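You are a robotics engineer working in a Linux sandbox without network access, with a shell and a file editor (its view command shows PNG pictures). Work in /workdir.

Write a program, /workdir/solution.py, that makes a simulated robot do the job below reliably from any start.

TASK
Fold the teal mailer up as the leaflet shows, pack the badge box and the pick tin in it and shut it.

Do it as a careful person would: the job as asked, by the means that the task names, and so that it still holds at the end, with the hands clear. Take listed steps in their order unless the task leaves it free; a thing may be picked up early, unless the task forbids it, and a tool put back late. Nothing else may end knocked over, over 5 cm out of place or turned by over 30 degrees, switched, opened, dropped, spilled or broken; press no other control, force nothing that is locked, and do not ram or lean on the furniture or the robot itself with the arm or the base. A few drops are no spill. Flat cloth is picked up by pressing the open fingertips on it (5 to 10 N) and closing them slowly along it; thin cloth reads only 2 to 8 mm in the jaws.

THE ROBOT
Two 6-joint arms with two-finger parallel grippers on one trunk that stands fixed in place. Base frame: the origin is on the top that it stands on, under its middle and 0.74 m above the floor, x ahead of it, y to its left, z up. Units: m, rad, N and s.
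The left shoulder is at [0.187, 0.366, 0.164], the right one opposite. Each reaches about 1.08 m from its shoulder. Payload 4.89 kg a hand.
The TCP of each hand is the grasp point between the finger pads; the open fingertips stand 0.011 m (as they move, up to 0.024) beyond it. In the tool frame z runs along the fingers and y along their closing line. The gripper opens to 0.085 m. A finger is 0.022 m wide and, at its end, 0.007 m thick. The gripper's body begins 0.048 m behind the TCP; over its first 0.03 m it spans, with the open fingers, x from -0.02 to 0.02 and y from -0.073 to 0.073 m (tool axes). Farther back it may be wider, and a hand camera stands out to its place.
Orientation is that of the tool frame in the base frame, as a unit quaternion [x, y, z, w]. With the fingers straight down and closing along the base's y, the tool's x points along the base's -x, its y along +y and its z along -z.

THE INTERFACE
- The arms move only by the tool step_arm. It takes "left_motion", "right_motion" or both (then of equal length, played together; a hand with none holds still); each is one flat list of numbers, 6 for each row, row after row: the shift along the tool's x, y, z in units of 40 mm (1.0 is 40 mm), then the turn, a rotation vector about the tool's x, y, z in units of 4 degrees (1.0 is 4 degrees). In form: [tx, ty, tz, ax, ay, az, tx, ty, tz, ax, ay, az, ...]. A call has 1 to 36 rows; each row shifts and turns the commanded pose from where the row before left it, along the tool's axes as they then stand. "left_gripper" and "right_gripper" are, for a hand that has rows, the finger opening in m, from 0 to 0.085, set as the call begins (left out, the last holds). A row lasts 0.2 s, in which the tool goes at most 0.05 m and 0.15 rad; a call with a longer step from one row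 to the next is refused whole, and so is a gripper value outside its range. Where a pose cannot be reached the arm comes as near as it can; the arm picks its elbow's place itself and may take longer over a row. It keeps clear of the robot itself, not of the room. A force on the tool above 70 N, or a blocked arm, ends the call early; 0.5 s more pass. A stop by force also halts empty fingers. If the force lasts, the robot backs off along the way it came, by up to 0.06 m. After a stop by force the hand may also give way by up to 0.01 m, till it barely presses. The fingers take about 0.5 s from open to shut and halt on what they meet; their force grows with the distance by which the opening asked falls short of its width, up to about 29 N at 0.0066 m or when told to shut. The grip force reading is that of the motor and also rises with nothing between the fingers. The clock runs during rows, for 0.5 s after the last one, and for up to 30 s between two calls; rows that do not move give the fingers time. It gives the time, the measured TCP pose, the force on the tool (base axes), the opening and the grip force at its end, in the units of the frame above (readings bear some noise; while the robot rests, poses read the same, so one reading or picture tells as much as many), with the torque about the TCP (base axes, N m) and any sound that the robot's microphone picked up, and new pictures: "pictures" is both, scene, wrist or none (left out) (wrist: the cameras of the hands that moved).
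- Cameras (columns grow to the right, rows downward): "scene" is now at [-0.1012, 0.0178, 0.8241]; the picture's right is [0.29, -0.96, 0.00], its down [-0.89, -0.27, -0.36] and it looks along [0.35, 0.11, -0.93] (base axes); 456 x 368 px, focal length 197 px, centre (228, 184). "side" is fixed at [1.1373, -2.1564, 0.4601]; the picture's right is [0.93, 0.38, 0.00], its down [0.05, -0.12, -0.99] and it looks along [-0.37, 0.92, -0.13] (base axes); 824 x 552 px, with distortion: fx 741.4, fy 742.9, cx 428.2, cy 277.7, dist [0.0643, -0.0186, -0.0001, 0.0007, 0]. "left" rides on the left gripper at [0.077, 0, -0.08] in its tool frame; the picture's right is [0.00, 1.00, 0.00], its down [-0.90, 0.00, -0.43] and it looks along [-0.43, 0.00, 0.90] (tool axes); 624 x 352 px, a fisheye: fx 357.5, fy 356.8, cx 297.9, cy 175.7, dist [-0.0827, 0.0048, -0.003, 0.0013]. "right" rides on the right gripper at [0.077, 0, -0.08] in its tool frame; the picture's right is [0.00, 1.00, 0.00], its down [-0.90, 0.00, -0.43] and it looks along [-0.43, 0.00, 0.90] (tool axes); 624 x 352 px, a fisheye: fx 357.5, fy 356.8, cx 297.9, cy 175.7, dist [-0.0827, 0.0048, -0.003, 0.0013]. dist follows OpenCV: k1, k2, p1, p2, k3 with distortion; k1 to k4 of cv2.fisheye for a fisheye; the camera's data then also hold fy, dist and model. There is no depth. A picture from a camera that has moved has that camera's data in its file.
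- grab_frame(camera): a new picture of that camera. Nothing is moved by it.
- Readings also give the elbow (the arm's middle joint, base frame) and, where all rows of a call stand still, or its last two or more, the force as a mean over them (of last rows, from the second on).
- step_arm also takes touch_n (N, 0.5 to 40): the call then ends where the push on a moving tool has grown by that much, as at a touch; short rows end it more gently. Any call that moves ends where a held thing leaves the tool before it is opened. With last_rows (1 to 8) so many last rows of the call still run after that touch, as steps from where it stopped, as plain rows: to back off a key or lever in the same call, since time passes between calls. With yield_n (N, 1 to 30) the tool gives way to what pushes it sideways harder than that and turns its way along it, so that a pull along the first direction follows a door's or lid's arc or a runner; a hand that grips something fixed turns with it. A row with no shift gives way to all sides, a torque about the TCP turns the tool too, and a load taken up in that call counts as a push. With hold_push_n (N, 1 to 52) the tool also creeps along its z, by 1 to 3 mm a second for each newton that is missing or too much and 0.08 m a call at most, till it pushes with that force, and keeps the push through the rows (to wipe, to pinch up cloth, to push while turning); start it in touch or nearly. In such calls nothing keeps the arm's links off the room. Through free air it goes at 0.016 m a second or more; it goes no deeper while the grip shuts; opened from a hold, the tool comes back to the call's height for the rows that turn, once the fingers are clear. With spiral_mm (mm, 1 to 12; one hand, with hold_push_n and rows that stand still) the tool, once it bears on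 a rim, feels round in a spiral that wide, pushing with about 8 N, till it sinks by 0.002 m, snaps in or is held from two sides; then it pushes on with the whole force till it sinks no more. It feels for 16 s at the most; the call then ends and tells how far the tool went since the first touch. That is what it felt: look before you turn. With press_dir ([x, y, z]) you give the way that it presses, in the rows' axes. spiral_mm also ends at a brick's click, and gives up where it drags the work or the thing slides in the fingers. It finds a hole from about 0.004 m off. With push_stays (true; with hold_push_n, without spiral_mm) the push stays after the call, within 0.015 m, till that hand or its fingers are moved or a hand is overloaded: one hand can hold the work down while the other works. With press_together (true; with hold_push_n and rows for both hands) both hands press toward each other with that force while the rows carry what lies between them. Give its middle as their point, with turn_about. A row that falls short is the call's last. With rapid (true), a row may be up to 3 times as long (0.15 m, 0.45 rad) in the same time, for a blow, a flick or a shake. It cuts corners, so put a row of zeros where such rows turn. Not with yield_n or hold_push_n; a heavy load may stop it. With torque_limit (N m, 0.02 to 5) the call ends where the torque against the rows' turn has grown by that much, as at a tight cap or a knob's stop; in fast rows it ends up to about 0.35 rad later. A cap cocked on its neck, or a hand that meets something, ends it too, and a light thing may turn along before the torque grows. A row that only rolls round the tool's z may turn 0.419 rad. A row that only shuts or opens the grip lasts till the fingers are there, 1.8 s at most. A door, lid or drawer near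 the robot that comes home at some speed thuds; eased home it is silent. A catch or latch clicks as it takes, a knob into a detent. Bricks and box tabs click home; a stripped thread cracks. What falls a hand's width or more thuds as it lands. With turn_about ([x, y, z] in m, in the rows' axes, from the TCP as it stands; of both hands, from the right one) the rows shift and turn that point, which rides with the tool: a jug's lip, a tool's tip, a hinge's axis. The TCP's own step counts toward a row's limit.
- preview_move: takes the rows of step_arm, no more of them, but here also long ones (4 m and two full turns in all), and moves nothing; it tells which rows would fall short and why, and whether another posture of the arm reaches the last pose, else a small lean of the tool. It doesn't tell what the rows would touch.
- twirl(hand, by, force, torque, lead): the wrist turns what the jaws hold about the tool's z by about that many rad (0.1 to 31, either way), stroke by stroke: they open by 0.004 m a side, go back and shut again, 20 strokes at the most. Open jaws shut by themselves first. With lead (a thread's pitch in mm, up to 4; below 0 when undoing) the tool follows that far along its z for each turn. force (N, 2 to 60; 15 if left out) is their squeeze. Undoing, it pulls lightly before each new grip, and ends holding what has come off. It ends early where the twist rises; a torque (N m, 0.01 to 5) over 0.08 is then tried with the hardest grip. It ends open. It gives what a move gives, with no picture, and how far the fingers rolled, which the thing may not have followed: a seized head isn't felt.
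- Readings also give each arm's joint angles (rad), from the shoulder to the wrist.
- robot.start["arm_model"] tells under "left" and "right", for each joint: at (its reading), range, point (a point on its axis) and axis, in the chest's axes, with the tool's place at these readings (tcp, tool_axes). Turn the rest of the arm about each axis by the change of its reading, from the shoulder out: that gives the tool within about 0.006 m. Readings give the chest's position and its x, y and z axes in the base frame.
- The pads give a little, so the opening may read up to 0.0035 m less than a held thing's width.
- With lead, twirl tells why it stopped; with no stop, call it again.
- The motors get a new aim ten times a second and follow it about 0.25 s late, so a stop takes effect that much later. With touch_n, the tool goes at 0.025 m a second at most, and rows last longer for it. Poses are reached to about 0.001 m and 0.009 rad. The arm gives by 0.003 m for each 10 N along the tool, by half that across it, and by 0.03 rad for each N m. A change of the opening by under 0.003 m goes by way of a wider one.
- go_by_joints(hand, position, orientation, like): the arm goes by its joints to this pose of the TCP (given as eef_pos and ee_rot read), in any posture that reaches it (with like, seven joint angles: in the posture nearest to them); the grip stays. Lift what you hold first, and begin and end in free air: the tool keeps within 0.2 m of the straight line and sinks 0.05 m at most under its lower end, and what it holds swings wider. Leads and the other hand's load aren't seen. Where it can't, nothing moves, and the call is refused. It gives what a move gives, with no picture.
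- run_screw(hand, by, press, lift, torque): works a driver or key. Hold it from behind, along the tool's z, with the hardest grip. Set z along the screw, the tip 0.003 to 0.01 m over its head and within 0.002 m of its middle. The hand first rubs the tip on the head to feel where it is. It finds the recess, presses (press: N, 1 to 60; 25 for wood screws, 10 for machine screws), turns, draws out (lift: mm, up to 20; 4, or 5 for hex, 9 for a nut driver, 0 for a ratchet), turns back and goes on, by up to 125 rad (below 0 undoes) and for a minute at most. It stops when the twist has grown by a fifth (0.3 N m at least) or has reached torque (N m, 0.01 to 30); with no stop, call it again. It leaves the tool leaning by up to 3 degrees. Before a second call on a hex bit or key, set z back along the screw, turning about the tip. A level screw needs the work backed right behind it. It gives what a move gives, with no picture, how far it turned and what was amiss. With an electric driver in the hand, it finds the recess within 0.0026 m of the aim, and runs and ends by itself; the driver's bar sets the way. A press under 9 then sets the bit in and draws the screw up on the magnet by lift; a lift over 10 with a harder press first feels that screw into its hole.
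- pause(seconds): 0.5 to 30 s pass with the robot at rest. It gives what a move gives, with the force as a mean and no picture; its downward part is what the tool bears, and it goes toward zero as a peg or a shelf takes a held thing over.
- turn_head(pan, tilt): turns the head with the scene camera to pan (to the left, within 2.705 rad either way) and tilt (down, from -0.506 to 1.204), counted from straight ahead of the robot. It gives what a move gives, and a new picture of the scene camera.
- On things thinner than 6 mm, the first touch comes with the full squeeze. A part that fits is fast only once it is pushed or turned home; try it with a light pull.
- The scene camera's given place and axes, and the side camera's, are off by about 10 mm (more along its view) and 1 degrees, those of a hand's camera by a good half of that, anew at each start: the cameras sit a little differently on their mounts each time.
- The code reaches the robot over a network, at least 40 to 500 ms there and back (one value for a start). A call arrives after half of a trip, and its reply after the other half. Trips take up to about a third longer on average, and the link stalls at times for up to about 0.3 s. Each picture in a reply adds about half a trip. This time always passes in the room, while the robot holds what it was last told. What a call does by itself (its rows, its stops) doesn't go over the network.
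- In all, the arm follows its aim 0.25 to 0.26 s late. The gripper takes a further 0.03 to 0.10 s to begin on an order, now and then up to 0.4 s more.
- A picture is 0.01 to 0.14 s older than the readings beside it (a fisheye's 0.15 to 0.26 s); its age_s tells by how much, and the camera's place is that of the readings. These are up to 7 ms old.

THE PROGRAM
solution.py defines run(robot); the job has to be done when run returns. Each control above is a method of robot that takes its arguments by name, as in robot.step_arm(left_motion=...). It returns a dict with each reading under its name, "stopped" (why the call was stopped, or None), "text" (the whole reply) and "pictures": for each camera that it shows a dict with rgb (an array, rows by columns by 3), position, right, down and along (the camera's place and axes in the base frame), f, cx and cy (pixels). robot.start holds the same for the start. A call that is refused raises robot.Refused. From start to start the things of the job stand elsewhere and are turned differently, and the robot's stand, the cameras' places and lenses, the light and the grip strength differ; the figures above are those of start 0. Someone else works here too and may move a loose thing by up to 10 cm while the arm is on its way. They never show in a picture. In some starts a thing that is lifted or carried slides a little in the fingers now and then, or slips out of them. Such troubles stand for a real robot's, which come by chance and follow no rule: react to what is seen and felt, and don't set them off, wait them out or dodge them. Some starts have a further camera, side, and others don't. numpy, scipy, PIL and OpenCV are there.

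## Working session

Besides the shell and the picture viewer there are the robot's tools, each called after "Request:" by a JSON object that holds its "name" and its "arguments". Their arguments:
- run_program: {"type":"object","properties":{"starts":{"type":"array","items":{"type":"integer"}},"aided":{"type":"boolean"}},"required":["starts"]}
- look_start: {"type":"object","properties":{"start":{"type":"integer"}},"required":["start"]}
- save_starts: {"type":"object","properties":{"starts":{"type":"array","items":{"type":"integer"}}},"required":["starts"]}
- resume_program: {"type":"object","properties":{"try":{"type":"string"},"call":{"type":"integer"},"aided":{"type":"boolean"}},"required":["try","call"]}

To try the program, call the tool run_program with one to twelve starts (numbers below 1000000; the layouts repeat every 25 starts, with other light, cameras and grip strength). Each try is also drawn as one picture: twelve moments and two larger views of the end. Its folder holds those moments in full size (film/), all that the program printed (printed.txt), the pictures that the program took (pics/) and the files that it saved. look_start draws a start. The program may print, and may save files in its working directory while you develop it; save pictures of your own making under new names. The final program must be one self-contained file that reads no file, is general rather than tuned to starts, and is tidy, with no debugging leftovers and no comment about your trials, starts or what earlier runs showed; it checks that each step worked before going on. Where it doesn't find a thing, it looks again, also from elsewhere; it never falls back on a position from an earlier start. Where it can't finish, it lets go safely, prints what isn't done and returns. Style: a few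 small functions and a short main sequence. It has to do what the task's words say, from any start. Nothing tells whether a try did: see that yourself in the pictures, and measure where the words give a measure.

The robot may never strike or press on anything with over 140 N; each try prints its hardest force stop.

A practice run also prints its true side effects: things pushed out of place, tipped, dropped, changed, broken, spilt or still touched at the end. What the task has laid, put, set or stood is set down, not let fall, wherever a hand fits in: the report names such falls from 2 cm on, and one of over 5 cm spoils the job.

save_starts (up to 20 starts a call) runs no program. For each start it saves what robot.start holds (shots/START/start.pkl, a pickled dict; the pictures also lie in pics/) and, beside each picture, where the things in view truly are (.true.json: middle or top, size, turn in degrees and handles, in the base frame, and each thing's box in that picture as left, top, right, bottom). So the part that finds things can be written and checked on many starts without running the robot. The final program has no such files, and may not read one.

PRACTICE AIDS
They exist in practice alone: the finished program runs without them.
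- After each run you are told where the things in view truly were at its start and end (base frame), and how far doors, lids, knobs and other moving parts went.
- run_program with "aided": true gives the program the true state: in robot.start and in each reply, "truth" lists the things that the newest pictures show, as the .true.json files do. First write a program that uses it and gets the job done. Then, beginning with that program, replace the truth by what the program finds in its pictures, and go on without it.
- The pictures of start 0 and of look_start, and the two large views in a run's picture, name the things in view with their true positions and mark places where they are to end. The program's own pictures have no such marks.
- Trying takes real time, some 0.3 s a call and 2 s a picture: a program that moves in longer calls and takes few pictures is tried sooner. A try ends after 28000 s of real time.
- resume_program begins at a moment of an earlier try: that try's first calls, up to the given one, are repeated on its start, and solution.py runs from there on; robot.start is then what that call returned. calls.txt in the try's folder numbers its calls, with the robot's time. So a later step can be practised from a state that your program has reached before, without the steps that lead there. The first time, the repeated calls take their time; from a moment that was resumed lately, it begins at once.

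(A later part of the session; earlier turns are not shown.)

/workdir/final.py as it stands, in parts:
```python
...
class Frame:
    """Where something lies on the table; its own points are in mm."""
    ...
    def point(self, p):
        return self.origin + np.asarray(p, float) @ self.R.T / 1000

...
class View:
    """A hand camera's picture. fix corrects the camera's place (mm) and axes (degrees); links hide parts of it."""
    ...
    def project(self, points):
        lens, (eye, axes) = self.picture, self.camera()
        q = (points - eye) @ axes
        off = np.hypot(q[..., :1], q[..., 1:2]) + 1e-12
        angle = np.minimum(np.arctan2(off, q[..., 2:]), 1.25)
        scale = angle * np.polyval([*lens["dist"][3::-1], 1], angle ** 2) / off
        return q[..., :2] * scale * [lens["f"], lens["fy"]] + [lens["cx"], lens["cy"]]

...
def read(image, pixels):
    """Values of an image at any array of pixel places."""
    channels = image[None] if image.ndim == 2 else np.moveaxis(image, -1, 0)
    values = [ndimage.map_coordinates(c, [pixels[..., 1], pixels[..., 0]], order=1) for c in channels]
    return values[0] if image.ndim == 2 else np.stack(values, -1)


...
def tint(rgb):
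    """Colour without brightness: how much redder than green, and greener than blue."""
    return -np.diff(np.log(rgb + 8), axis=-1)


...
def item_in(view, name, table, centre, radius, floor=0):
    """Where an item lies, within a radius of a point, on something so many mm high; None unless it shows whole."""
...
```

View /workdir/tmp/m.png

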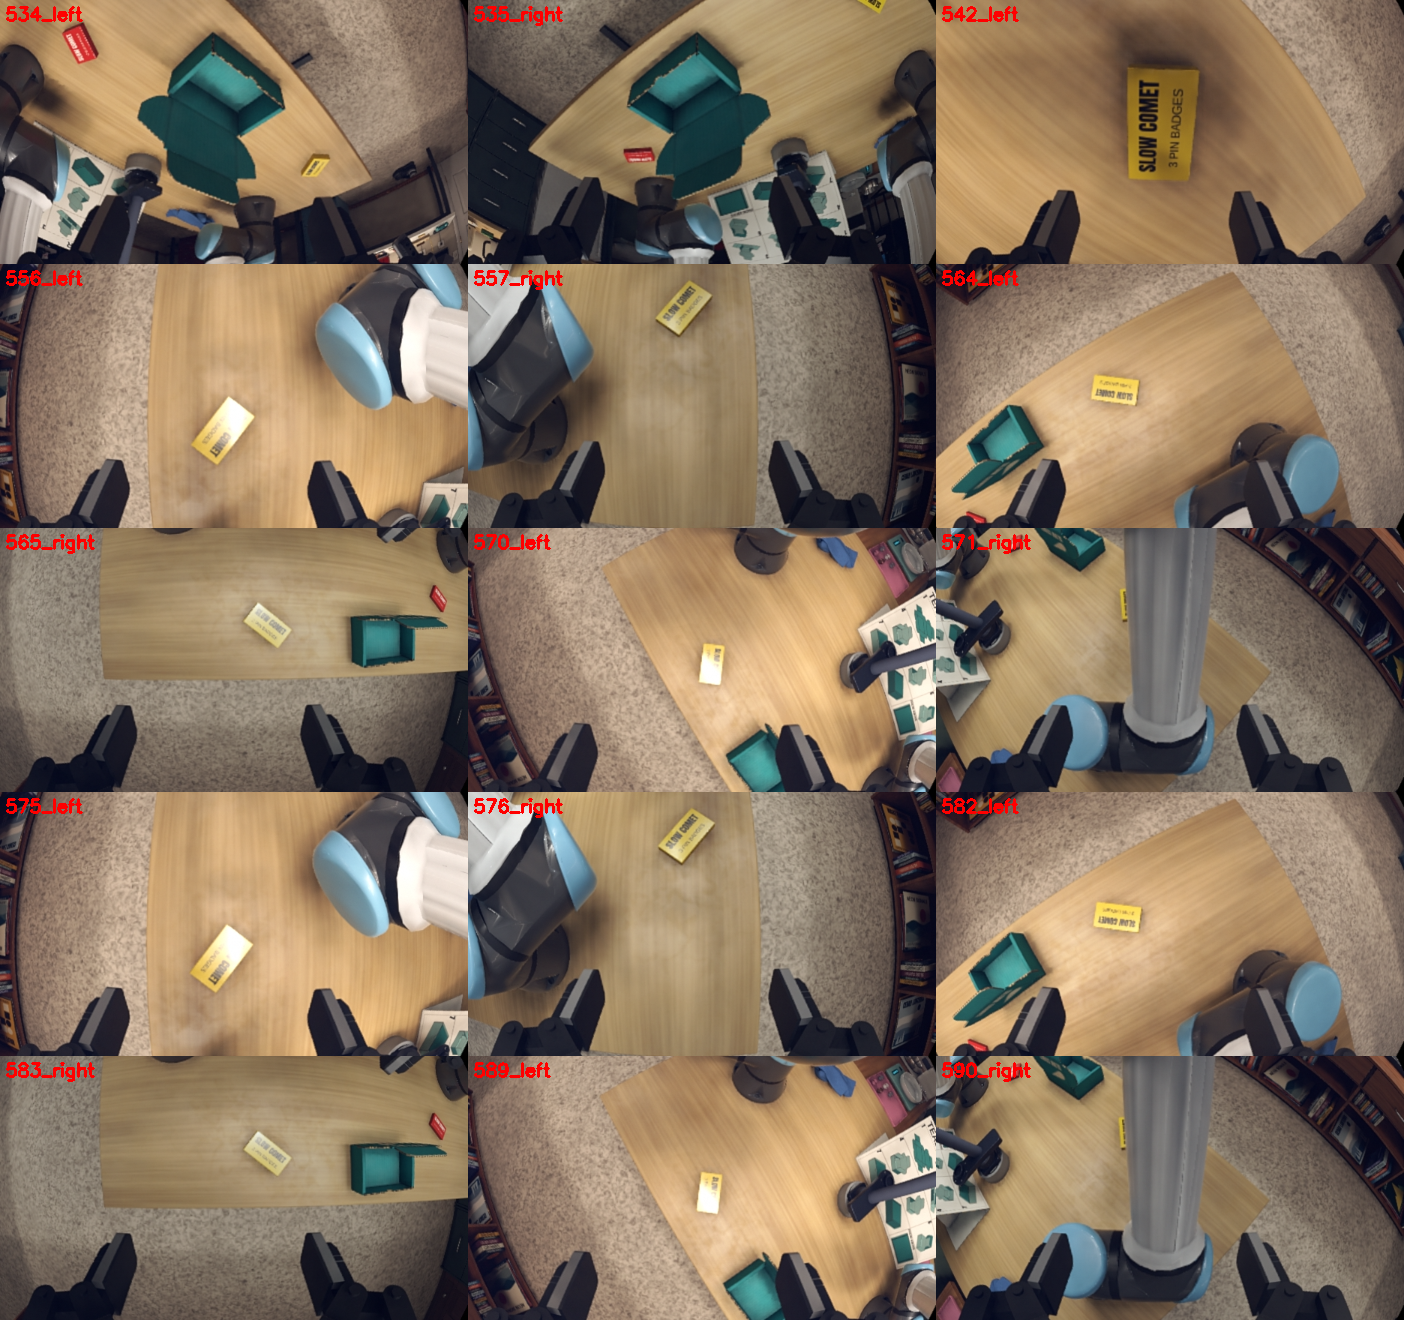

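```bash
cd /workdir; cat runs/089_start5002/pics/556_left.json; cat > tmp/g1.py <<'E'
import sys; sys.path.insert(0,'/workdir')
exec(open('/workdir/lab.py').read())
import json,glob
def load(f,fix=np.zeros(6)):
    d=json.load(open(f+'.json')); d={k:(np.array(v) if isinstance(v,list) else v) for k,v in d.items()}
    d['rgb']=cv2.imread(f+'.png')[...,::-1].copy()
    return View(d,fix,[],[])
class T: inset=np.ones((140,200))
if __name__=='__main__':
  fs=['556_left','557_right','564_left','565_right','570_left','571_right']
  for f in fs:
    v=load('runs/089_start5002/pics/'+f)
    fr=Frame(0.34,-0.223,52)
    pts=fr.point(np.mgrid[-35:35:5j,-15:15:3j,17:18].reshape(3,-1).T)
    ring=fr.point(np.array([(x,y,0) for x in(-70,0,70) for y in (-50,50)]))
    c=read(v.rgb,v.project(pts)); w=read(v.rgb,v.project(ring))
    print(f,'badge',np.median(c,0),np.percentile(tint(c),[10,50,90],axis=0).T.ravel(),'wood',np.median(w,0),np.median(tint(w),0), item_in(v,'badge box',T,fr.origin,0.2))
E
OMP_NUM_THREADS=1 python tmp/g1.py
```

```text
{"position": [0.343, -0.235, 0.4121], "right": [-1.0, 0.0024, 0.0039], "down": [0.002, 0.9966, -0.0829], "along": [-0.004, -0.0829, -0.9966], "f": 357.5, "cx": 297.9, "cy": 175.7, "fy": 356.8, "dist": [-0.0827, 0.0048, -0.003, 0.0013], "model": "fisheye", "age_s": 0.219}556_left badge [254.709 252.625 203.168] [0.    0.009 0.153 0.004 0.164 0.562] wood [200.227 162.847 117.736] [0.191 0.278] None
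557_right badge [186.612 168.429  94.488] [0.064 0.085 0.106 0.185 0.432 0.612] wood [145.075 123.787  91.69 ] [0.149 0.273] None
564_left badge [234.358 199.509  91.987] [0.125 0.155 0.159 0.315 0.736 0.799] wood [210.295 172.862 126.78 ] [0.188 0.289] None
565_right badge [213.546 205.31  158.274] [0.026 0.047 0.065 0.154 0.245 0.337] wood [183.985 162.961 131.116] [0.116 0.217] None
570_left badge [254.079 250.823 202.987] [0.    0.013 0.142 0.    0.204 0.607] wood [215.494 177.22  130.396] [0.19  0.284] None
571_right badge [111.301 107.583 100.227] [0.013 0.042 0.126 0.004 0.026 0.29 ] wood [145.03  130.885 104.391] [0.079 0.131] None
```

```bash
cd /workdir; cat runs/089_start5003/printed.txt; ls runs/089_start5003/pics/*.png | tail -14; ls runs/089_start5003 runs/089_start5003/film; tail -45 runs/089_start5003/calls.txt | tr '\n' ';'
```

```text
Step: slide
Step: tuck
Step: back
Step: front
Step: back ear-
Breaking off: the mailer could not be measured
Not done: back ear+, front ear- and what follows.
runs/089_start5003/pics/164_left.png
runs/089_start5003/pics/165_right.png
runs/089_start5003/pics/171_right.png
runs/089_start5003/pics/172_left.png
runs/089_start5003/pics/204_left.png
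runs/089_start5003/pics/205_right.png
runs/089_start5003/pics/213_right.png
runs/089_start5003/pics/214_left.png
runs/089_start5003/pics/229_left.png
runs/089_start5003/pics/230_right.png
runs/089_start5003/pics/235_left.png
runs/089_start5003/pics/236_right.png
runs/089_start5003/pics/240_left.png
runs/089_start5003/pics/241_right.png
runs/089_start5003:
calls.txt
film
film.png
pics
printed.txt
solution.py

runs/089_start5003/film:
00_0s.png
01_21s.png
02_58s.png
03_82s.png
04_104s.png
05_156s.png
06_200s.png
07_234s.png
08_285s.png
09_339s.png
10_420s.png
11_478s.png
165 377.8 s step_arm;166 378.8 s step_arm;167 380.0 s step_arm;168 384.7 s step_arm;169 386.1 s step_arm;170 389.7 s step_arm;171 391.2 s step_arm;172 392.5 s pause;173 392.8 s grab_frame;174 393.2 s grab_frame;175 397.7 s step_arm;176 400.8 s step_arm;177 401.8 s step_arm;178 402.8 s step_arm;179 403.8 s step_arm;180 405.0 s pause;181 405.3 s grab_frame;182 405.7 s grab_frame;183 407.2 s step_arm;184 408.2 s step_arm;185 409.3 s step_arm;186 411.1 s step_arm;187 414.9 s step_arm;188 419.8 s step_arm;189 422.6 s step_arm;190 423.8 s step_arm;191 426.3 s step_arm;192 427.7 s step_arm;193 429.9 s step_arm;194 431.5 s step_arm;195 432.8 s pause;196 433.0 s grab_frame;197 433.4 s grab_frame;198 444.5 s step_arm;199 446.6 s step_arm;200 447.9 s pause;201 448.1 s grab_frame;202 448.5 s grab_frame;203 460.9 s step_arm;204 463.9 s step_arm;205 465.1 s pause;206 465.4 s grab_frame;207 465.8 s grab_frame;208 476.5 s step_arm;209 477.9 s step_arm;
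```

```bash
cd /workdir; cat moves.py | sed -n 1,330p
```

```text
X, Y = np.eye(3)[:2]
WALL = ("outer", "top", "inner")
HOVER = 40


class Stroke:
    """Poses of the fingertips' middle in the mailer's frame (mm), their opening, and how to go there."""

    def __init__(self, poses, gap=0, **how):
        self.poses, self.gap, self.how = [(np.asarray(p, float), R) for p, R in poses], gap / 1000, how
        p, R = (np.array(v) for v in zip(*self.poses))
        self.tcp = p / 1000 - R[:, :, 2] * reach(self.gap), R

    def way(self, frame):
        p, R = self.tcp
        return list(zip(frame.point(p * 1000), frame.R @ R))

    def start(self, frame):
        return self.way(frame)[0], self.gap


def attitude(camera, lean=(0, 0, 0)):
    """Tool axes: fingers down with the camera toward a direction, then the wrist leaned by a vector of degrees."""
    return turned(np.cross(UP, lean), 1) @ np.column_stack([camera, np.cross(camera, UP), -UP])


def heading(u, degrees, v=UP):
    return u * np.cos(np.radians(degrees)) + v * np.sin(np.radians(degrees))


def on(panel, angles, flat):
    """Where a point of the flat blank comes to lie."""
    R, t = placed(angles)[panel]
    return R @ flat + t


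def mark(side):
    return "+" if side > 0 else "-"


class Finger:
    """The shut fingers at work on a flap: out points to its free edge, tilt leans them along its crease."""

    def __init__(self, out, camera, tilt=0):
        self.out, self.upright = out, attitude(camera, np.cross(UP, out) * tilt)
        self.half = np.abs(out @ self.upright[:, :2]) @ [11, 6.5]
        self.rise = np.abs(self.upright[2, :2]) @ [11, 6.5]

    def at(self, point, lean=0.0, gap=0.0):
        """The pose that has the leading edge of the fingertips at a point, but not below the table."""
        turn = turned(np.cross(UP, self.out), lean)
        point = np.maximum(point, [-999, -999, 2 * self.half * np.sin(np.radians(lean)) + 0.2])
        return point + turn @ ((self.half + gap / 2) * self.out + self.rise * UP), turn @ self.upright

    def behind(self, edge, slope, lean, depth=17):
        """The pose that bears on a flap from behind, given its free edge and its slope."""
        return self.at(edge - depth * heading(self.out, max(slope, 90 - lean)), lean)

    def meet(self, edge):
        """Feel for the cut edge of a flat flap and press on it."""
        pose = lambda out, z: (self.at(edge + out * self.out)[0] + z * UP, self.upright)
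        return [Stroke([pose(6, z) for z in (70, 12, 3)], step=0.03, settle=True),
                Stroke([pose(6, 0.6)], step=0.003, settle=True),
                Stroke([pose(5.5, -0.7), pose(4.5, -0.7)], step=0.003),
                Stroke([pose(-5, -0.7)], step=0.0007, touch_n=3, feel=True),
                self.pressing([self.at(edge)] * 5)]

    def pressing(self, poses):
        return Stroke(poses, hold_push_n=16, press_dir=-self.out, relative=True)

    def pry(self, edge, rise):
        """Lift a flat flap by its cut edge until it stays off the table."""
        out = self.out
        return self.meet(edge(0)) + [
            self.pressing([self.at(edge(a) + heading(out, a + 90)) for a in range(0, rise + 1, 3)]),
            Stroke([self.at(edge(rise) + 12 * heading(out, rise)), self.at(edge(0) + 12 * out + 35 * UP)], step=0.02)]

    def scoop(self, edge, lean):
        """Come down beside a lifted edge."""
        return Stroke([self.at(edge * [1, 1, 0] + d * self.out + z * UP, lean) for d, z in ((16, 40), (8, 3))],
                      step=0.02, settle=True)


def ramp(value, *corners):
    return float(np.interp(value, corners[::2], corners[1::2]))


def hold_strokes(p, R, column):
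    """Hold the mailer down with the shut fingertips at a point.

    A loaded arm gives away from its column, which would tip a box; the push leans against that.
    """
    push = unit(0.22 * unit((column - p) * [1, 1, 0]) - 0.07 * np.sign(p[0]) * X - UP)
    above = p + 4 * push / push[2]
    return [Stroke([(p - HOVER * R[:, 2], R), (p - 14 * R[:, 2], R), (above, R)], step=0.03, settle=True),
            Stroke([(above, R)] * 5, hold_push_n=42, push_stays=True, press_dir=push)]


def flatten(finger, pose):
    """Bear on a wall that is folded over, so that its crease takes a set."""
    return Stroke([pose] * 6, hold_push_n=12, press_dir=unit(-0.6 * finger.out - UP), push_stays=True, dwell=8)


def flap_strokes(panel, x, camera, tilt, flat):
    """Pry up the front wall or the tuck, get behind it and fold it over."""
    out, tip, peak = (-Y, -111, 140) if panel == "front" else (Y, 266, 100)
    finger = Finger(out, camera, tilt)
    edge = lambda a: on(panel, {panel: a}, [x, tip, -1.5])
    lean = lambda a: ramp(a, 25, 1, 85, 22, 130, 22, 160, 5) if panel == "front" else 1
    behind = lambda a: finger.behind(edge(a), a, lean(a), ramp(a, 12, 11, 40, 17, 80, 17, 120, 8))
    return finger.pry(edge, 48) * flat + [
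        finger.scoop(edge(0), 1),
        Stroke([behind(a) for a in np.arange(12, 71, 8)], touch_n=18),
        Stroke([behind(a) for a in np.linspace(80, peak, 7)]),
        *[flatten(finger, behind(peak))] * (panel == "front"),
        Stroke([behind(a) for a in np.linspace(peak - 15, peak / 2, 5)]
               + [finger.at(edge(peak / 2) + 15 * out + 30 * UP, lean(peak / 2))], step=0.02, settle=True)]


def back_strokes(facing, tilt, flat):
    """Pinch the raised tuck, by it lift the lid and the back wall like a page, then fold them over from behind."""
    finger = Finger(Y, facing * X, tilt)
    beside = lambda y, z: ((0, y, z + finger.rise), finger.upright)

    def grip(back, along=0):
        root = on("lid", {"back": back, "lid": ramp(back, 0, 0, 8, 10)}, [0, 213.5, 0])
        return root + UP * (3 + finger.rise + along), finger.upright

    def behind(back, y=248, away=0):
        panel = "tuck" if y > 213.5 else "lid" if y > 111.5 else "back"
        return finger.at(on(panel, {"back": back, "lid": 6, "tuck": 12}, [0, y, -1.5]) + away)

    over = [behind(a) for a in range(30, 121, 10)] + [behind(124, 210), behind(130, 160), behind(136, 106)]
    return [Stroke([beside(232, z) for z in (85, 20, 8)], 56, step=0.03, settle=True),
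            Stroke([beside(232, 8), beside(221, 4.5)], 38, touch_n=20),
            Stroke([beside(221, 4.5), beside(213.5, 4.5)], 20, touch_n=20),
            Stroke([grip(0)] * 3, 0),
            Stroke([grip(a) for a in (*range(0, 101, 5), 100, 100, 100, 85, 70, 55)], 0),
            Stroke([grip(55), grip(55), grip(55, 75)], 40, step=0.03)] * flat + [
            Stroke([behind(30, away=110 * UP + 20 * Y), behind(30, away=20 * Y)] + over, step=0.03),
            flatten(finger, over[-1]),
            Stroke(over[:2:-1] + [behind(60, away=50 * UP)], step=0.03, settle=True)]


def sweep_strokes(root, side, inward, first, peak, camera, outward, forward, widest=37, **how):
    """Sweep an ear or a wing round its upright crease with the shut fingers.

    Starting on a wider radius keeps the fingers from dragging the panel that bears the crease along.
    """
    def pose(a, height=0):
        lean = side * X * ramp(a, 45, outward, 110, outward / 3) + inward * ramp(a, 20, 0, 90, forward * 0.8, 170, forward)
        R, push = attitude(camera, lean), heading(side * X, a + 90, inward)
        half = 11 * abs(push @ R[:, 0]) + 7.5 * abs(push @ R[:, 1]) + 1.5
        return root + ramp(a, 20, widest, 90, 37) * heading(side * X, a, inward) - half * push - height * R[:, 2], R

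    return [Stroke([pose(first - 38, 70), pose(first - 38)], touch_n=15),
            Stroke([pose(a) for a in np.linspace(first - 38, peak, 19)] + [pose(peak)] * 2, step=0.012, **how),
            Stroke([pose(a) for a in np.linspace(peak, 75, 5)] + [pose(75, 70)], step=0.02)]


def square_strokes(side, facing, angles):
    """Nudge the back wall, by the top of the tuck, and the front wall upright."""
    R, F = attitude(facing * side * X), attitude(facing * side * X, -20 * Y)
    top = lambda back, z=0: (on("tuck", angles | {"back": back}, [side * 45, 246, 0]) + 8 * Y + z * UP, R)
    front = lambda y, z: ((side * 60, y, z), F)
    return [Stroke([top(58, 65), top(58), top(75), top(99), top(99), top(75), top(75, 55)], step=0.02),
            Stroke([((side * 60, -90, 250), F), front(-95, 90), front(-92, 45), front(-74, 45)], step=0.03),
            Stroke([front(-61, 45)], step=0.003),
            Stroke([front(-85, 45), front(-90, 95)], step=0.02)]


def wall_strokes(side, facing, flat, height):
    """Pry up a side wall, raise it, crease its top over with the shut fingers, and leave at a height."""
    out, creases = side * X, [name + mark(side) for name in WALL]
    finger = Finger(out, facing * out, -8 * side)
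    spot = lambda x, *a: on(creases[2 * (x > 149)], dict(zip(creases, a)), [side * x, 0, -1.5])
    behind = lambda lean, *a: finger.behind(spot(206.5, *a), sum(a), lean)
    toe = lambda x, z, lean=0: finger.at(x * out + z * UP, lean)
    return finger.pry(lambda a: spot(206.5, 0, min(15, a / 2), max(a - 15, a / 2)), 57) * flat + [
        finger.scoop(spot(206.5), 1),
        Stroke([behind(1, 0, 0, 17), behind(1, 1, 5, 26), behind(10, 5, 8, 32), behind(25, 10, 8, 32)], touch_n=18),
        Stroke([finger.at(spot(147, a), ramp(a, 40, 36, 88, 22)) for a in np.linspace(20, 88, 12)], step=0.015),
        Stroke([toe(76, 77, 20), toe(66, 79, 12), toe(64, 75, 4), toe(66, 68)], touch_n=25),
        Stroke([toe(65, 61), toe(62, 55.2)], step=0.002),
        Stroke([toe(59, 54.2)], step=0.001, dwell=4),
        Stroke([toe(60, 66), toe(95, 130, 10), toe(95, height, 10)], step=0.02)]


def lock_strokes(side):
    """Catch the creased side wall between the fingers, squeeze its tabs over their slots and press them home."""
    out = side * X

    def fork(x, z, gap, lean=0, y=36, tilt=47):
        """The pose that has the outer fingertip at x, z."""
        finger = Finger(out, Y, -side * tilt)
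        return finger.at(x * out + y * Y + z * UP - (gap + 6.5) * heading(out, -lean), lean, gap)

    wide = lambda x, z, gap=85: fork(x, z, gap, 34, 10, 20)
    return [Stroke([wide(165, 120), wide(150, 28)], 85, step=0.03),
            Stroke([wide(125, 30), wide(102, 42), wide(85, 46)], 85, step=0.01),
            *[Stroke([wide(85, 46, gap)] * 2, gap) for gap in (66, 48)],
            Stroke([fork(85, 46, 48, 15, 20, 30), fork(85, 42, 48), fork(85, 34, 48)], 48, touch_n=20),
            *[Stroke([fork(85, z, gap)] * 2, gap) for z, gap in ((29, 37), (26, 27), (24, 19), (24, 12))],
            Stroke([fork(85, 24, 10)] * 2, 7),
            Stroke([fork(85, 24, 10)] * 14, 7, hold_push_n=35, press_dir=-UP, relative=True),
            Stroke([fork(85, z, 10) for z in (22, 22, 85)], 26, step=0.02)]


def bend_strokes(angles, x, facing, peak):
    """Pinch the tuck on the upright lid and turn it forward about its crease."""
    root = on("lid", angles | {"lid": 0}, [x, 213.5, 0])
    pose = lambda a, d=22: (root + d * heading(UP, a, -Y), attitude(facing * X, -a * Y))
    return [Stroke([pose(0, 85), pose(0)], 70, step=0.03),
            Stroke([pose(0)] * 3, 0),
            Stroke([pose(a) for a in np.linspace(0, peak, 16)], 0, dwell=5),
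            Stroke([pose(a) for a in np.linspace(peak, 55, 7)], 0),
            Stroke([pose(55), pose(55), pose(55, 75)], 40, step=0.03)]


def shut_strokes(angles, facing):
    """Straddle the tuck and the lid, lead the tuck in behind the front wall and press the lid down."""
    outside = lambda lid, tuck, y: on("tuck" if y > 213.5 else "lid", angles | {"lid": lid, "tuck": tuck}, [0, y, -1.5])

    def pose(tip, gap, lean=0):
        """The pose that has the front fingertip at a point, or for a gap below zero the back one."""
        return tip + gap / 2 * heading(Y, lean), attitude(facing * X, -lean * Y)

    def fork(lid, lean, gap=34, tuck=112):
        rise = np.radians(180 - angles["back"] - lid + lean)
        depth = gap / (1 / np.tan(rise) + 1 / np.tan(np.radians(tuck) - rise))
        return pose(outside(lid, 0, 215.7 - depth / np.sin(rise)), -gap, lean)

    lid, tuck = angles["lid"], angles["tuck"]
    above = lambda z: pose(outside(lid, tuck, 245) + z * UP, 50)
    down = [pose(outside(*a, 245), 50) for a in np.linspace((lid, tuck), (8, 105), 6)]
    back = lambda lid, gap, lean=0, y=185: pose(outside(lid, 0, y), -gap, lean)
    last = 160 - angles["back"]
    return [Stroke([above(55), above(12)] + down, 50, step=0.008),
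            Stroke([fork(a, ramp(a, 36, 0, last, 32)) for a in np.linspace(9, last, 14)], 34, step=0.008, touch_n=15),
            Stroke([back(last + 2, 34, 25), back(last + 4, 34, 12), back(last + 7, 34), back(last + 11, 34, 0, 200)], 34),
            Stroke([back(last + 13, 64)] * 2, 64),
            Stroke([back(last + 30, 64)], 64, touch_n=12, feel=None, dwell=10),
            Stroke([back(last + 10, 64), (back(last, 64)[0] + 50 * UP, back(last, 64)[1])], 64, step=0.015)]


def key_poses(plan):
    """Enough TCP poses and openings of some strokes to tell whether an arm can make them."""
    p, R, gap = (np.concatenate(v) for v in zip(*((*s.tcp, [s.gap] * len(s.poses)) for s in plan)))
    keep = [0]
        if np.linalg.norm(p[i] - p[keep[-1]]) + 0.15 * np.abs(R[i] - R[keep[-1]]).max() > 0.025 or i == len(p) - 1:
            keep.append(i)
    return p[keep], R[keep], gap[keep]


class Move:
    """One piece of work: ways for one hand to do it, and spots where the other may hold the mailer down."""

    def __init__(self, plans, spots=(), angles=None, later=(), margin=0.004, rests=()):
        raised = lambda shapes: np.array([p for shape in shapes for p in surface(shape) if p[2] > 8]).reshape(-1, 3)
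        self.plans, self.holds, self.rests = plans, None, [(0, 0, 0), *spots, *rests]
        self.keys = [key_poses(plan) for plan in plans]
        self.standing, self.swept = raised([angles or {}]), raised([(angles or {}) | a for a in ({}, *later)])
        if spots:
            leans = [0 * X] + [heading(X, a, Y) * by for by in (12, 21, 33) for a in range(0, 360, 45)]
            if spots[0][2] > 3:
                leans = [X * np.sign(spots[0][0]) * a + Y * b for a in (0, 12) for b in (0, -17, -33, 17)]
            axes = [attitude(heading(X, a, Y), lean) for lean in leans for a in range(0, 360, 45)]
            holds = Stroke([(spot + UP * (abs(R[2, :2]) @ [11, 6.5]), R) for R in axes for spot in spots])
            card = self.swept[self.swept[:, 2] > spots[0][2] + 5]
            room = clear_of(hand_capsules(*holds.tcp, 0), LINK_RADII[8:], card / 1000)
            self.holds = Stroke([pose for pose, r in zip(holds.poses, room) if r > min(margin, room.max() - 0.002)])

    def cast(self, arms, frame, clutter, hands=HANDS, enough=0.02):
        """The roomiest choice for a place of the mailer: room, working hand, its strokes, the other hand's pose."""
        def postures(arm, q, gap, card):
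            links = capsules(arm, q, gap)
            room = np.minimum(freedom(arm, q, links), clear_of(links[:, 2:], LINK_RADII[2:], clutter))
            room = np.minimum(room, clear_of(links[:, 3:8], LINK_RADII[3:8], frame.point(card[card[:, 2] > 70])))
            return links, np.minimum(room, (links[..., 2].min(-1) - LINK_RADII)[:, BULKY].min(-1))

        joints = lambda arm, p, R: arm.joints(frame.point(p * 1000), frame.R @ R)
        within = lambda arm, q: ((q > arm.range[:, 0] + 0.04) & (q < arm.range[:, 1] - 0.04)).all(-1)
        best, holders = (0.0, None, None, None), {}
        for (plan, (p, R, gap)), hand in itertools.product(zip(self.plans, self.keys), hands):
            q, other = joints(arms[hand], p, R), arms[opposite(hand)]
            if best[0] >= enough or not within(arms[hand], q).all() or np.abs(np.diff(q, axis=0)).max() > np.pi:
                continue
            links, room = postures(arms[hand], q, gap, self.standing)
            if room.min() <= best[0]:
                continue
            if self.holds is None:
                free, pose = idle(other, links)
                best = max(best, (min(free, room.min()), hand, plan, pose), key=lambda choice: choice[0])
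                continue
            if hand not in holders:
                q = joints(other, *self.holds.tcp)
                fit = np.flatnonzero(within(other, q))
                holders[hand] = (fit, *postures(other, q[fit], 0, self.swept)) if len(fit) else (fit,) * 3
            fit, others, free = holders[hand]
            free = np.minimum(free, room.min())
            for pose in np.concatenate([links[i::4] for i in range(4)]):
                fit, others, free = (v[free > best[0]] for v in (fit, others, free))
                if len(fit):
                    free = np.minimum(free, berth(pose, others))
            if len(fit):
                at, axes = (v[fit] for v in self.holds.tcp)
                q = joints(other, at - HOVER * axes[..., 2] / 1000, axes)
                above = capsules(other, q, 0)
                free = np.min([free, berth(links[0], above), berth(links[-1], above)], 0) * (q[:, 2] > 0)
            if free.max(initial=0) > best[0]:
                best = (free.max(), hand, plan, self.holds.poses[fit[free.argmax()]])
        return best


def tuck_move(angles):
    styles = itertools.product((Y, -Y), (0, 15, -15))
    plans = [flap_strokes("tuck", 0, *style, angles["tuck"] < 10) for style in styles]
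    return Move(plans, [(0, 125, 3), (0, 150, 3)], angles, [{"tuck": 100}], rests=[(0, 175, 0)])


def back_move(angles, side):
    styles = itertools.product((1, -1), (0, 15, -15))
    later = [{"back": a, "lid": 6} for a in range(60, 152, 7)]
    plans = [back_strokes(*style, angles["back"] < 28) for style in styles]
    return Move(plans, [(side * 137, -20, 3)], angles, later, 0.013)


def front_move(angles, side):
    styles = itertools.product((Y, -Y), (0, -15 * side))
```

```bash
cd /workdir; cat moves.py | sed -n 330,500p; cat plan.py
```

```text
    styles = itertools.product((Y, -Y), (0, -15 * side))
    later = [{"front": a} for a in range(73, 150, 18)]
    plans = [flap_strokes("front", side * 66, *style, angles["front"] < 10) for style in styles]
    return Move(plans, [(side * 105, 25, 3), (side * 120, 20, 3)], angles, later)


def locked(angles, side):
    """Whether a side wall is locked; its creases are then taken as exactly square."""
    return all(angles[name + mark(side)] == 90 for name in WALL)


def square(side):
    """The creases that a locked side wall holds, at their angles."""
    return {name + mark(side): 90 for name in (*WALL, "front ear", "back ear")}


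def loose(angles):
    return [name for name in CREASES if not any(name in square(side) for side in (1, -1) if locked(angles, side))]


def unsure(angles, changed=()):
    """The creases whose angles have to be measured: those that have been folded and that nothing holds."""
    held = ["front"] * (locked(angles, 1) and locked(angles, -1))
    folded = [name for name in CREASES if angles[name.partition(" ear")[0]] > 15]
    return [name for name in loose(angles) if name not in held and name in (*changed, *folded, "tuck")]


def on_wall(side, x=78):
    return [(side * x, y, 62) for y in (-5, -15)]


def ear_move(angles, wall, side):
    lean, cameras = ((42, 36), (-30, 0, 45)) if wall == "back" else ((10, 8), (-45, 0, 45, 90))
    inward, first = -np.array([*PANELS[wall][2], 0.0]), angles.get(f"{wall} ear{mark(side)}", 0)
    root = on(wall, angles, side * 79.5 * X - inward * 72)
    plans = [sweep_strokes(root, side, inward, first, 165, heading(side * X, a, -Y), *lean) for a in cameras]
    yielding = angles | {"back": min(angles["back"], 80)} if wall == "front" else angles
    return Move(plans, [(-side * x, y, 3) for x in (25, 50) for y in (-15, 5)], yielding, [angles])


def wall_move(angles, side):
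    outer, top, inner = (angles[name + mark(side)] for name in WALL)
    second, creased = locked(angles, -side), outer > 35 and top + inner > 70
    flat = bool(on("inner" + mark(side), angles, [side * 206.5, 0, 0])[2] < 15)
    squaring = lambda facing: square_strokes(side, facing, angles) * (not second)
    creasing = lambda facing: squaring(facing) + wall_strokes(side, facing, flat, 130 if second else 255)
    plans = [creasing(facing) * (not creased) + squaring(facing) + lock_strokes(side) for facing in (1, -1)]
    spots = on_wall(-side) if second else [(-side * x, y, 3) for x in (25, 35, 45) for y in (-5, 5)]
    return Move(plans, spots, angles, [{"back": 97, "front": 97}], 0.004 * second)


def wing_move(angles, side):
    root, first = on("lid", angles, [side * 72.4, 170, 0]), angles.get("wing" + mark(side), 0)
    cameras = [heading(side * X, a, -Y) for a in (-30, 0, 45)]
    plans = [sweep_strokes(root, side, -Y, first, 176, camera, 12, 30, 49, dwell=8, touch_n=7) for camera in cameras]
    return Move(plans, on_wall(-side), angles)


def press_move(angles):
    """Press a lid down whose tuck is already in the box."""
    top = lambda z, camera: ((0, -25, z), attitude(camera))
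    return Move([[Stroke([top(150, camera), top(105, camera)], step=0.03),
                  Stroke([top(50, camera)], touch_n=12, feel=None, dwell=10),
                  Stroke([top(120, camera)], step=0.015)] for camera in (X, -X, Y, -Y)])


def reopen_move(angles, side):
    """Push a lid that has sprung back half way upright again, by the edge of its tuck."""
    def strokes(finger):
        at = lambda lid, away=0: finger.at(on("tuck", angles | {"lid": lid}, [0, 266, 0]) - 14 * UP + away)
        return [Stroke([at(angles["lid"], 60 * UP - 18 * Y), at(angles["lid"], -18 * Y)], touch_n=8),
                Stroke([at(a) for a in np.linspace(angles["lid"], -12, 12)], step=0.012, touch_n=8, dwell=5),
                Stroke([at(15, -10 * Y), at(15, 60 * UP - 10 * Y)], step=0.015)]

    return Move([strokes(Finger(-Y, camera)) for camera in (-side * X, -Y)], on_wall(side, 86), angles, [{"lid": -12}])


def bend_move(angles, side):
    plans = [bend_strokes(angles, -side * 20, -side, peak) for peak in (100, 90)]
    return Move(plans, on_wall(side), angles)


def shut_move(angles, side):
    return Move([shut_strokes(angles, -side)], on_wall(side, 86), angles, [{"lid": a, "tuck": 105} for a in range(10, 91, 10)])


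def grip_height(tilt):
    return 4 + 11 * abs(np.sin(np.radians(tilt)))


def pick_move(width, tilt, along=X):
    """Grip an item by the two faces that run along a direction of its frame, the wrist leaning that way by tilt."""
    def strokes(camera):
        grip, low, wide = lambda z: (z * UP, attitude(camera, tilt * camera)), grip_height(tilt), min(width + 22, 85)
        return [Stroke([grip(105)], wide),
                Stroke([grip(35)], wide, step=0.03, settle=True),
                Stroke([grip(low)], wide, touch_n=10),
                Stroke([grip(low)] * 2, width + 8),
                Stroke([grip(low)] * 2, width - 8),
                Stroke([grip(20), grip(90)], width - 8, step=0.02, carry=True)]

    return Move([strokes(along), strokes(-along)])


def drag_move(height, way):
    """Press the shut fingertips on an item and draw it along a way (mm, in its frame)."""
    def strokes(R):
        top = lambda z, shift=0: (shift + UP * (height + z + abs(R[2, :2]) @ [11, 6.5]), R)
        return [Stroke([top(90)], 60),
                Stroke([top(90), top(90), top(15)], step=0.03, settle=True),
                Stroke([top(-5)], touch_n=4, feel=True),
                Stroke([top(0)] * 4 + [top(0, way)], step=0.005, hold_push_n=8, press_dir=-UP, relative=True),
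                Stroke([top(90, way)], step=0.02)]

    leans = [0 * X] + [heading(X, a, Y) * by for by in (20, 40) for a in range(0, 360, 60)]
    return Move([strokes(attitude(heading(X, a, Y), lean)) for lean in leans for a in range(0, 360, 45)])


def place_move(angles, width, tilt, floor):
    """Lower the item in the hand onto what lies at the height of floor: in the box, or at a frame's origin."""
    def strokes(camera):
        pose = lambda z: (-ramp(z, 80, 7, 130, 25) * Y * (floor > 0) + z * UP, attitude(camera, tilt * camera))
        down = max(floor + grip_height(tilt), 19 * (floor > 0))
        return [Stroke([pose(130), pose(80)], width - 8, step=0.03, settle=True, carry=True),
                Stroke([pose(down + 15), pose(down - 1)], width - 8, touch_n=5, feel=None),
                Stroke([pose(down)] * 2, width + 5),
                Stroke([pose(down + 17), pose(130)], width + 5, step=0.02)]

    return Move([strokes(X), strokes(-X)], (), angles)


def carried(frame, path, pose):
    """A pose that rides with the mailer along a path, in the frame that the mailer has now."""
    return [(frame.local(place.point(pose[0])), frame.R.T @ place.R @ pose[1]) for place in path]


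def slide_move(frame, path):
    """Pinch the flat blank between two of its slots and slide it along a path."""
    plans = []
    for side, lean, facing in itertools.product((1, -1), repeat=3):
        R = attitude(facing * X, 30 * lean * X)
        grip = lambda z: (np.array([side * 76.8 + 0.9 * lean, 0, z]) - 11 * lean * facing * R[:, 0], R)
        way = carried(frame, path, grip(1))
        plans.append([Stroke([grip(60), grip(14), grip(6)], 48, step=0.03, settle=True),
                      Stroke([grip(1)], 48, step=0.003),
                      Stroke([grip(1)] * 3, 28),
                      Stroke(way, 28, step=0.02, turn=0.09, carry=True),
                      Stroke(way[-1:] * 2 + carried(frame, path[-1:], grip(60)), 42, step=0.03)])
    return Move(plans)


def shift_move(frame, path, angles):
    """Pinch a finished side wall, or else the front wall, and slide the box along a path."""
    spots = [(np.array([side * 79.7, -15, 42]), Y) for side in (1, -1) if locked(angles, side)]
    spots = spots or [(on("front", angles, [side * 28, -95, 0]), X) for side in (1, -1)]
    plans = []
    for (spot, along), facing in itertools.product(spots, (1, -1)):
        grip = lambda z: (spot + z * UP, attitude(facing * along))
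        way = carried(frame, path, grip(0))
        plans.append([Stroke([grip(70), grip(0)], 36, step=0.03),
                      Stroke([grip(0)] * 3, 0),
                      Stroke(way, 0, step=0.02, turn=0.09, carry=True),
                      Stroke(way[-1:] * 2 + carried(frame, path[-1:], grip(70)), 30, step=0.03)])
    return Move(plans)


def between(a, b, turn):
    """Places on the way from one place of the mailer to another, turning by so many degrees."""
    return [Frame(*(a.origin + t * (b.origin - a.origin))[:2], a.yaw + t * turn) for t in np.linspace(0, 1, 17)]
def recipes():
    """For each step, the moves that can do it and the angles that it should leave the creases at."""
    either = lambda move: [partial(move, side=side) for side in (1, -1)]
    book = {"tuck": ([tuck_move], {"tuck": 42}),
            "back": (either(back_move), {"back": 87, "lid": 1, "tuck": 12, "back ear+": -11, "back ear-": -11}),
            "front": (either(front_move), {"front": 87, "front ear+": -11, "front ear-": -11}),
            "pack": ([partial(place_move, width=50, tilt=0, floor=3)], {}),
            "bend": (either(bend_move), {"tuck": 60}),
            "shut": (either(shut_move), {"lid": 92, "tuck": 87}),
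            "reopen": (either(reopen_move), {"lid": 16}),
            "press": ([press_move], {"lid": 92, "tuck": 87})}
    for side in (1, -1):
        for wall in ("front", "back"):
            ear = f"{wall} ear{mark(side)}"
            book[ear] = [partial(ear_move, wall=wall, side=side)], {ear: 86}
        book["wall" + mark(side)] = [partial(wall_move, side=side)], square(side) | {"front": 85, "back": 85}
        book["wing" + mark(side)] = [partial(wing_move, side=side)], {"wing" + mark(side): 97}
    return book


RECIPES = recipes()
FOOTING = [(x, y, 0) for x in (-75, 75) for y in (-45, 45)]
TILTS = (0, 20, -20, 35, -35, 50, -50)


def pending(angles, unpacked):
    """The steps that may come next, in the leaflet's order."""
    over = angles["back"] + angles["lid"]
    under = lambda least, *names: [name for name in names if angles[name] < least]
    ears = [ear for m in "+-" if angles["outer" + m] < 40 for ear in under(74, "back ear" + m, "front ear" + m)[:1]]
    return (under(28, "back") and under(25, "tuck") or under(58, "back") or under(58, "front") or ears
            or ["wall" + mark(side) for side in (1, -1) if not locked(angles, side)]
            or ["reopen"] * (angles["lid"] > 20 and over < 155) or ["pack"] * bool(unpacked)
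            or over < 155 and (under(88, "wing+", "wing-") or ["bend"] * (angles["tuck"] < 42) or ["shut"])
            or ["press"] * (over < 176))


class Planner:
    """Finds where the mailer has to lie for the next steps, and how to get it there."""

    def __init__(self, arms, table, items, frame, angles):
        self.arms, self.table, self.items, self.frame, self.angles = arms, table, items, frame, angles
        self.clutter, self.points, self.moves = table.clutter(items), surface(angles), {}
        taken = np.any([np.linalg.norm((GRID - arm.base)[..., :2], axis=-1) < 0.075 for arm in arms.values()], 0)
        taken[cells(self.clutter)] = True
        self.space = ndimage.distance_transform_edt(~taken) * CELL
        self.flat = angles["back"] < 28
        raised = surface(angles | {"back": 80} if self.flat else angles)
        self.high = raised[raised[:, 2] > 90]

    def support(self, frame, points):
        """How safely some points of the mailer lie within the table's rim."""
        return min(cv2.pointPolygonTest(self.table.rim, p[:2], True) for p in frame.point(points)) - 0.012

    def leeway(self, frame, lift=0.0):
        """Room around the mailer at a place; flat card passes under the head post unless it is to be lifted."""
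        points = np.maximum(frame.point(self.points), [-9, -9, lift])
        post = clear_of(POST, POST_RADII, points[points[:, 2] > 0.008])
        high = frame.point(self.high[:None if lift or not self.flat else 0])
        swing = [np.linalg.norm(high - arm.base, axis=1).min(initial=1) - arm.offset - 0.075 for arm in self.arms.values()]
        return min(self.space[cells(points)].min() - 0.015, post + 0.005, self.support(frame, FOOTING) + 0.005, *swing)

    def prospects(self, frame, need):
        """The steps that could follow one another with the mailer at a place, each with its move and room."""
        angles, done, tried = self.angles, {}, set()
        while self.leeway(frame, 0.06) >= need - 0.008:
            steps = [step for step in pending(angles, self.items and "pack" not in done) if step not in tried]
            if not steps or steps == ["pack"] and not self.can_pick(frame, need):
                break
            makers, gives = RECIPES[steps[0]]
            key = steps[0], frozenset(done)
            self.moves[key] = self.moves.get(key) or [make(angles) for make in makers]
            tried.add(steps[0])
            for move in self.moves[key]:
                room = self.support(frame, move.rests)
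                room = min(room, move.cast(self.arms, frame, self.clutter)[0]) if room > need else 0
                if room > need:
                    angles, done[steps[0]] = angles | gives, (move, room)
                    tried = {step for step in tried if not step.startswith("wall")}
                    break
        return {step: done[step] for step in done if step == "tuck" or angles["front"] >= 58 or not self.flat}

    def trip(self, goal):
        """A move that takes the mailer to a place, or None."""
        turn, least = (goal.yaw - self.frame.yaw + 180) % 360 - 180, min(0, self.leeway(self.frame) - 0.002)
        for path in (between(self.frame, goal, by) for by in (turn, turn - 360 * np.sign(turn))):
            if min(self.leeway(place) for place in path) >= least:
                move = slide_move(self.frame, path) if self.flat else shift_move(self.frame, path, self.angles)
                if move.cast(self.arms, self.frame, self.clutter)[0] > 0.003:
                    return move
        return None

    def relocation(self, random, least):
        """A move that takes the mailer, by at least so far, to where the work can go on furthest, and that place."""
        here, worth = np.r_[self.frame.origin[:2], self.frame.yaw], {}

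        def weigh(place):
            steps, way = self.prospects(Frame(*place), 0.005), (place - here) / [0.1, 0.1, 60]
            if steps and np.linalg.norm(way) > least:
                rooms = [min(room, 0.02) for _, room in steps.values()] + [min(self.leeway(Frame(*place), 0.06), 0.02)]
                worth[tuple(place)] = len(steps) + 15 * sum(rooms) - 0.3 * np.linalg.norm(way)

        for spread in (0.6, 1, 1.5, 2):
            places = here + random.uniform(-1, 1, (6000, 3)) * np.minimum(spread * np.array([0.14, 0.14, 120]), 180)
            for place in itertools.islice((p for p in places if self.leeway(Frame(*p), 0.06) > 0), 160):
                weigh(place)
            for size in np.repeat([1, 0.6, 0.3], 20) if worth else []:
                best = sorted(worth, key=worth.get)[-3:]
                weigh(best[random.integers(len(best))] + size * random.normal(0, [0.025, 0.025, 10]))
            for place in sorted(worth, key=worth.get, reverse=True)[:60]:
                move = self.trip(Frame(*place))
                if move:
                    return move, Frame(*place)
                del worth[place]
        return None

    def beside(self, name, frame):
        """Points on everything but one item, with the mailer at a place."""
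        others = {other: place for other, place in self.items.items() if other != name}
        return np.vstack([self.table.clutter(others), frame.point(self.points)])

    def picks(self, name, place, frame, need):
        """The hands and grips that can pick an item up, given its place and the mailer's."""
        (length, width, _), things = ITEMS[name], self.beside(name, frame)
        for (span, along), tilt, hand in itertools.product([(width, X)] + [(length, Y)] * (length < 78), TILTS, HANDS):
            key = span, tilt
            self.moves[key] = self.moves.get(key) or pick_move(span, tilt, along)
            if self.moves[key].cast(self.arms, place, things, [hand])[0] > need:
                yield hand, span, tilt, along

    def can_pick(self, frame, need):
        return any(self.picks(*min(self.items.items()), frame, need))

    def drag(self, name):
        """A hand and a move that draw an item out of a corner to where it is easy to pick up; or None."""
        place, things = self.items[name], self.beside(name, self.frame)[:, :2]
        feet = np.array([arm.base[:2] for arm in self.arms.values()])

        def room(way):
            at = place.point(way)[:2]
            return min(np.linalg.norm(things - at, axis=1).min(), np.linalg.norm(feet - at, axis=1).min() - 0.075)

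        ways = [length * heading(X, angle, Y) for length in (60, 100, 140) for angle in range(0, 360, 30)]
        for way in sorted(ways, key=lambda way: np.linalg.norm(way) / 4000 - min(room(way), 0.12)):
            goal = Frame(*place.point(way)[:2], place.yaw)
            clear = min(room(way * t) for t in np.linspace(0, 1, 9)) > min(room(0 * X) - 0.002, 0.06)
            if clear and self.table.inset[cells(goal.origin)] > 0.06 and any(self.picks(name, goal, self.frame, 0.015)):
                move = drag_move(ITEMS[name][2], way)
                free, hand, *_ = move.cast(self.arms, place, self.beside(name, self.frame))
                if free > 0.003:
                    return hand, move
        return None

    def transfer(self, name, floor, random):
        """A hand and its moves to take an item into the box, or first to a spot from which that can be done."""
        place, width, things = self.items[name], ITEMS[name][1], self.beside(name, self.frame)
        room = lambda move, frame, hand: move.cast(self.arms, frame, things, [hand])[0]
        upright, into = pick_move(width, 0), place_move(self.angles, width, 0, floor)
        packers = [hand for hand in HANDS if into.cast(self.arms, self.frame, self.clutter, [hand])[0] > 0]
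        for hand in packers:
            if room(upright, place, hand) > 0.003:
                return hand, upright, into, self.frame
        spots = GRID[(self.space > 0.08) & (self.table.inset > 0.08)]
        spots = [Frame(*p[:2], random.uniform(0, 180)) for p in random.choice(spots, 400)]
        spots = [spot for spot in spots if np.linalg.norm(things - spot.origin, axis=1).min() > 0.09]
        spots.sort(key=lambda spot: np.linalg.norm(spot.origin - place.origin))
        for need in (0.012, 0.005, 0):
            for hand, span, tilt, along in self.picks(name, place, self.frame, need):
                put = place_move({}, span, tilt, 0)
                for spot in spots:
                    laid = Frame(*spot.origin[:2], spot.yaw + 90 * along[1])
                    if room(put, spot, hand) > 0.01 and any(room(upright, laid, packer) > 0.015 for packer in packers):
                        return hand, self.moves[span, tilt], put, spot
        raise Stuck(f"no hand can bring the {name} to the box")
```

```bash
cd /workdir; python - <<'E'
import cv2,numpy as np,glob
fs=['204_left','205_right','213_right','214_left','229_left','230_right','235_left','236_right','240_left','241_right']
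ims=[]
for f in fs:
    im=cv2.imread(f'runs/089_start5003/pics/{f}.png'); cv2.putText(im,f,(5,20),0,0.6,(0,0,255),2); ims.append(im)
cv2.imwrite('tmp/m.png',np.vstack([np.hstack(ims[i:i+2]) for i in range(0,10,2)]))
E
```

```text
(no output)
```

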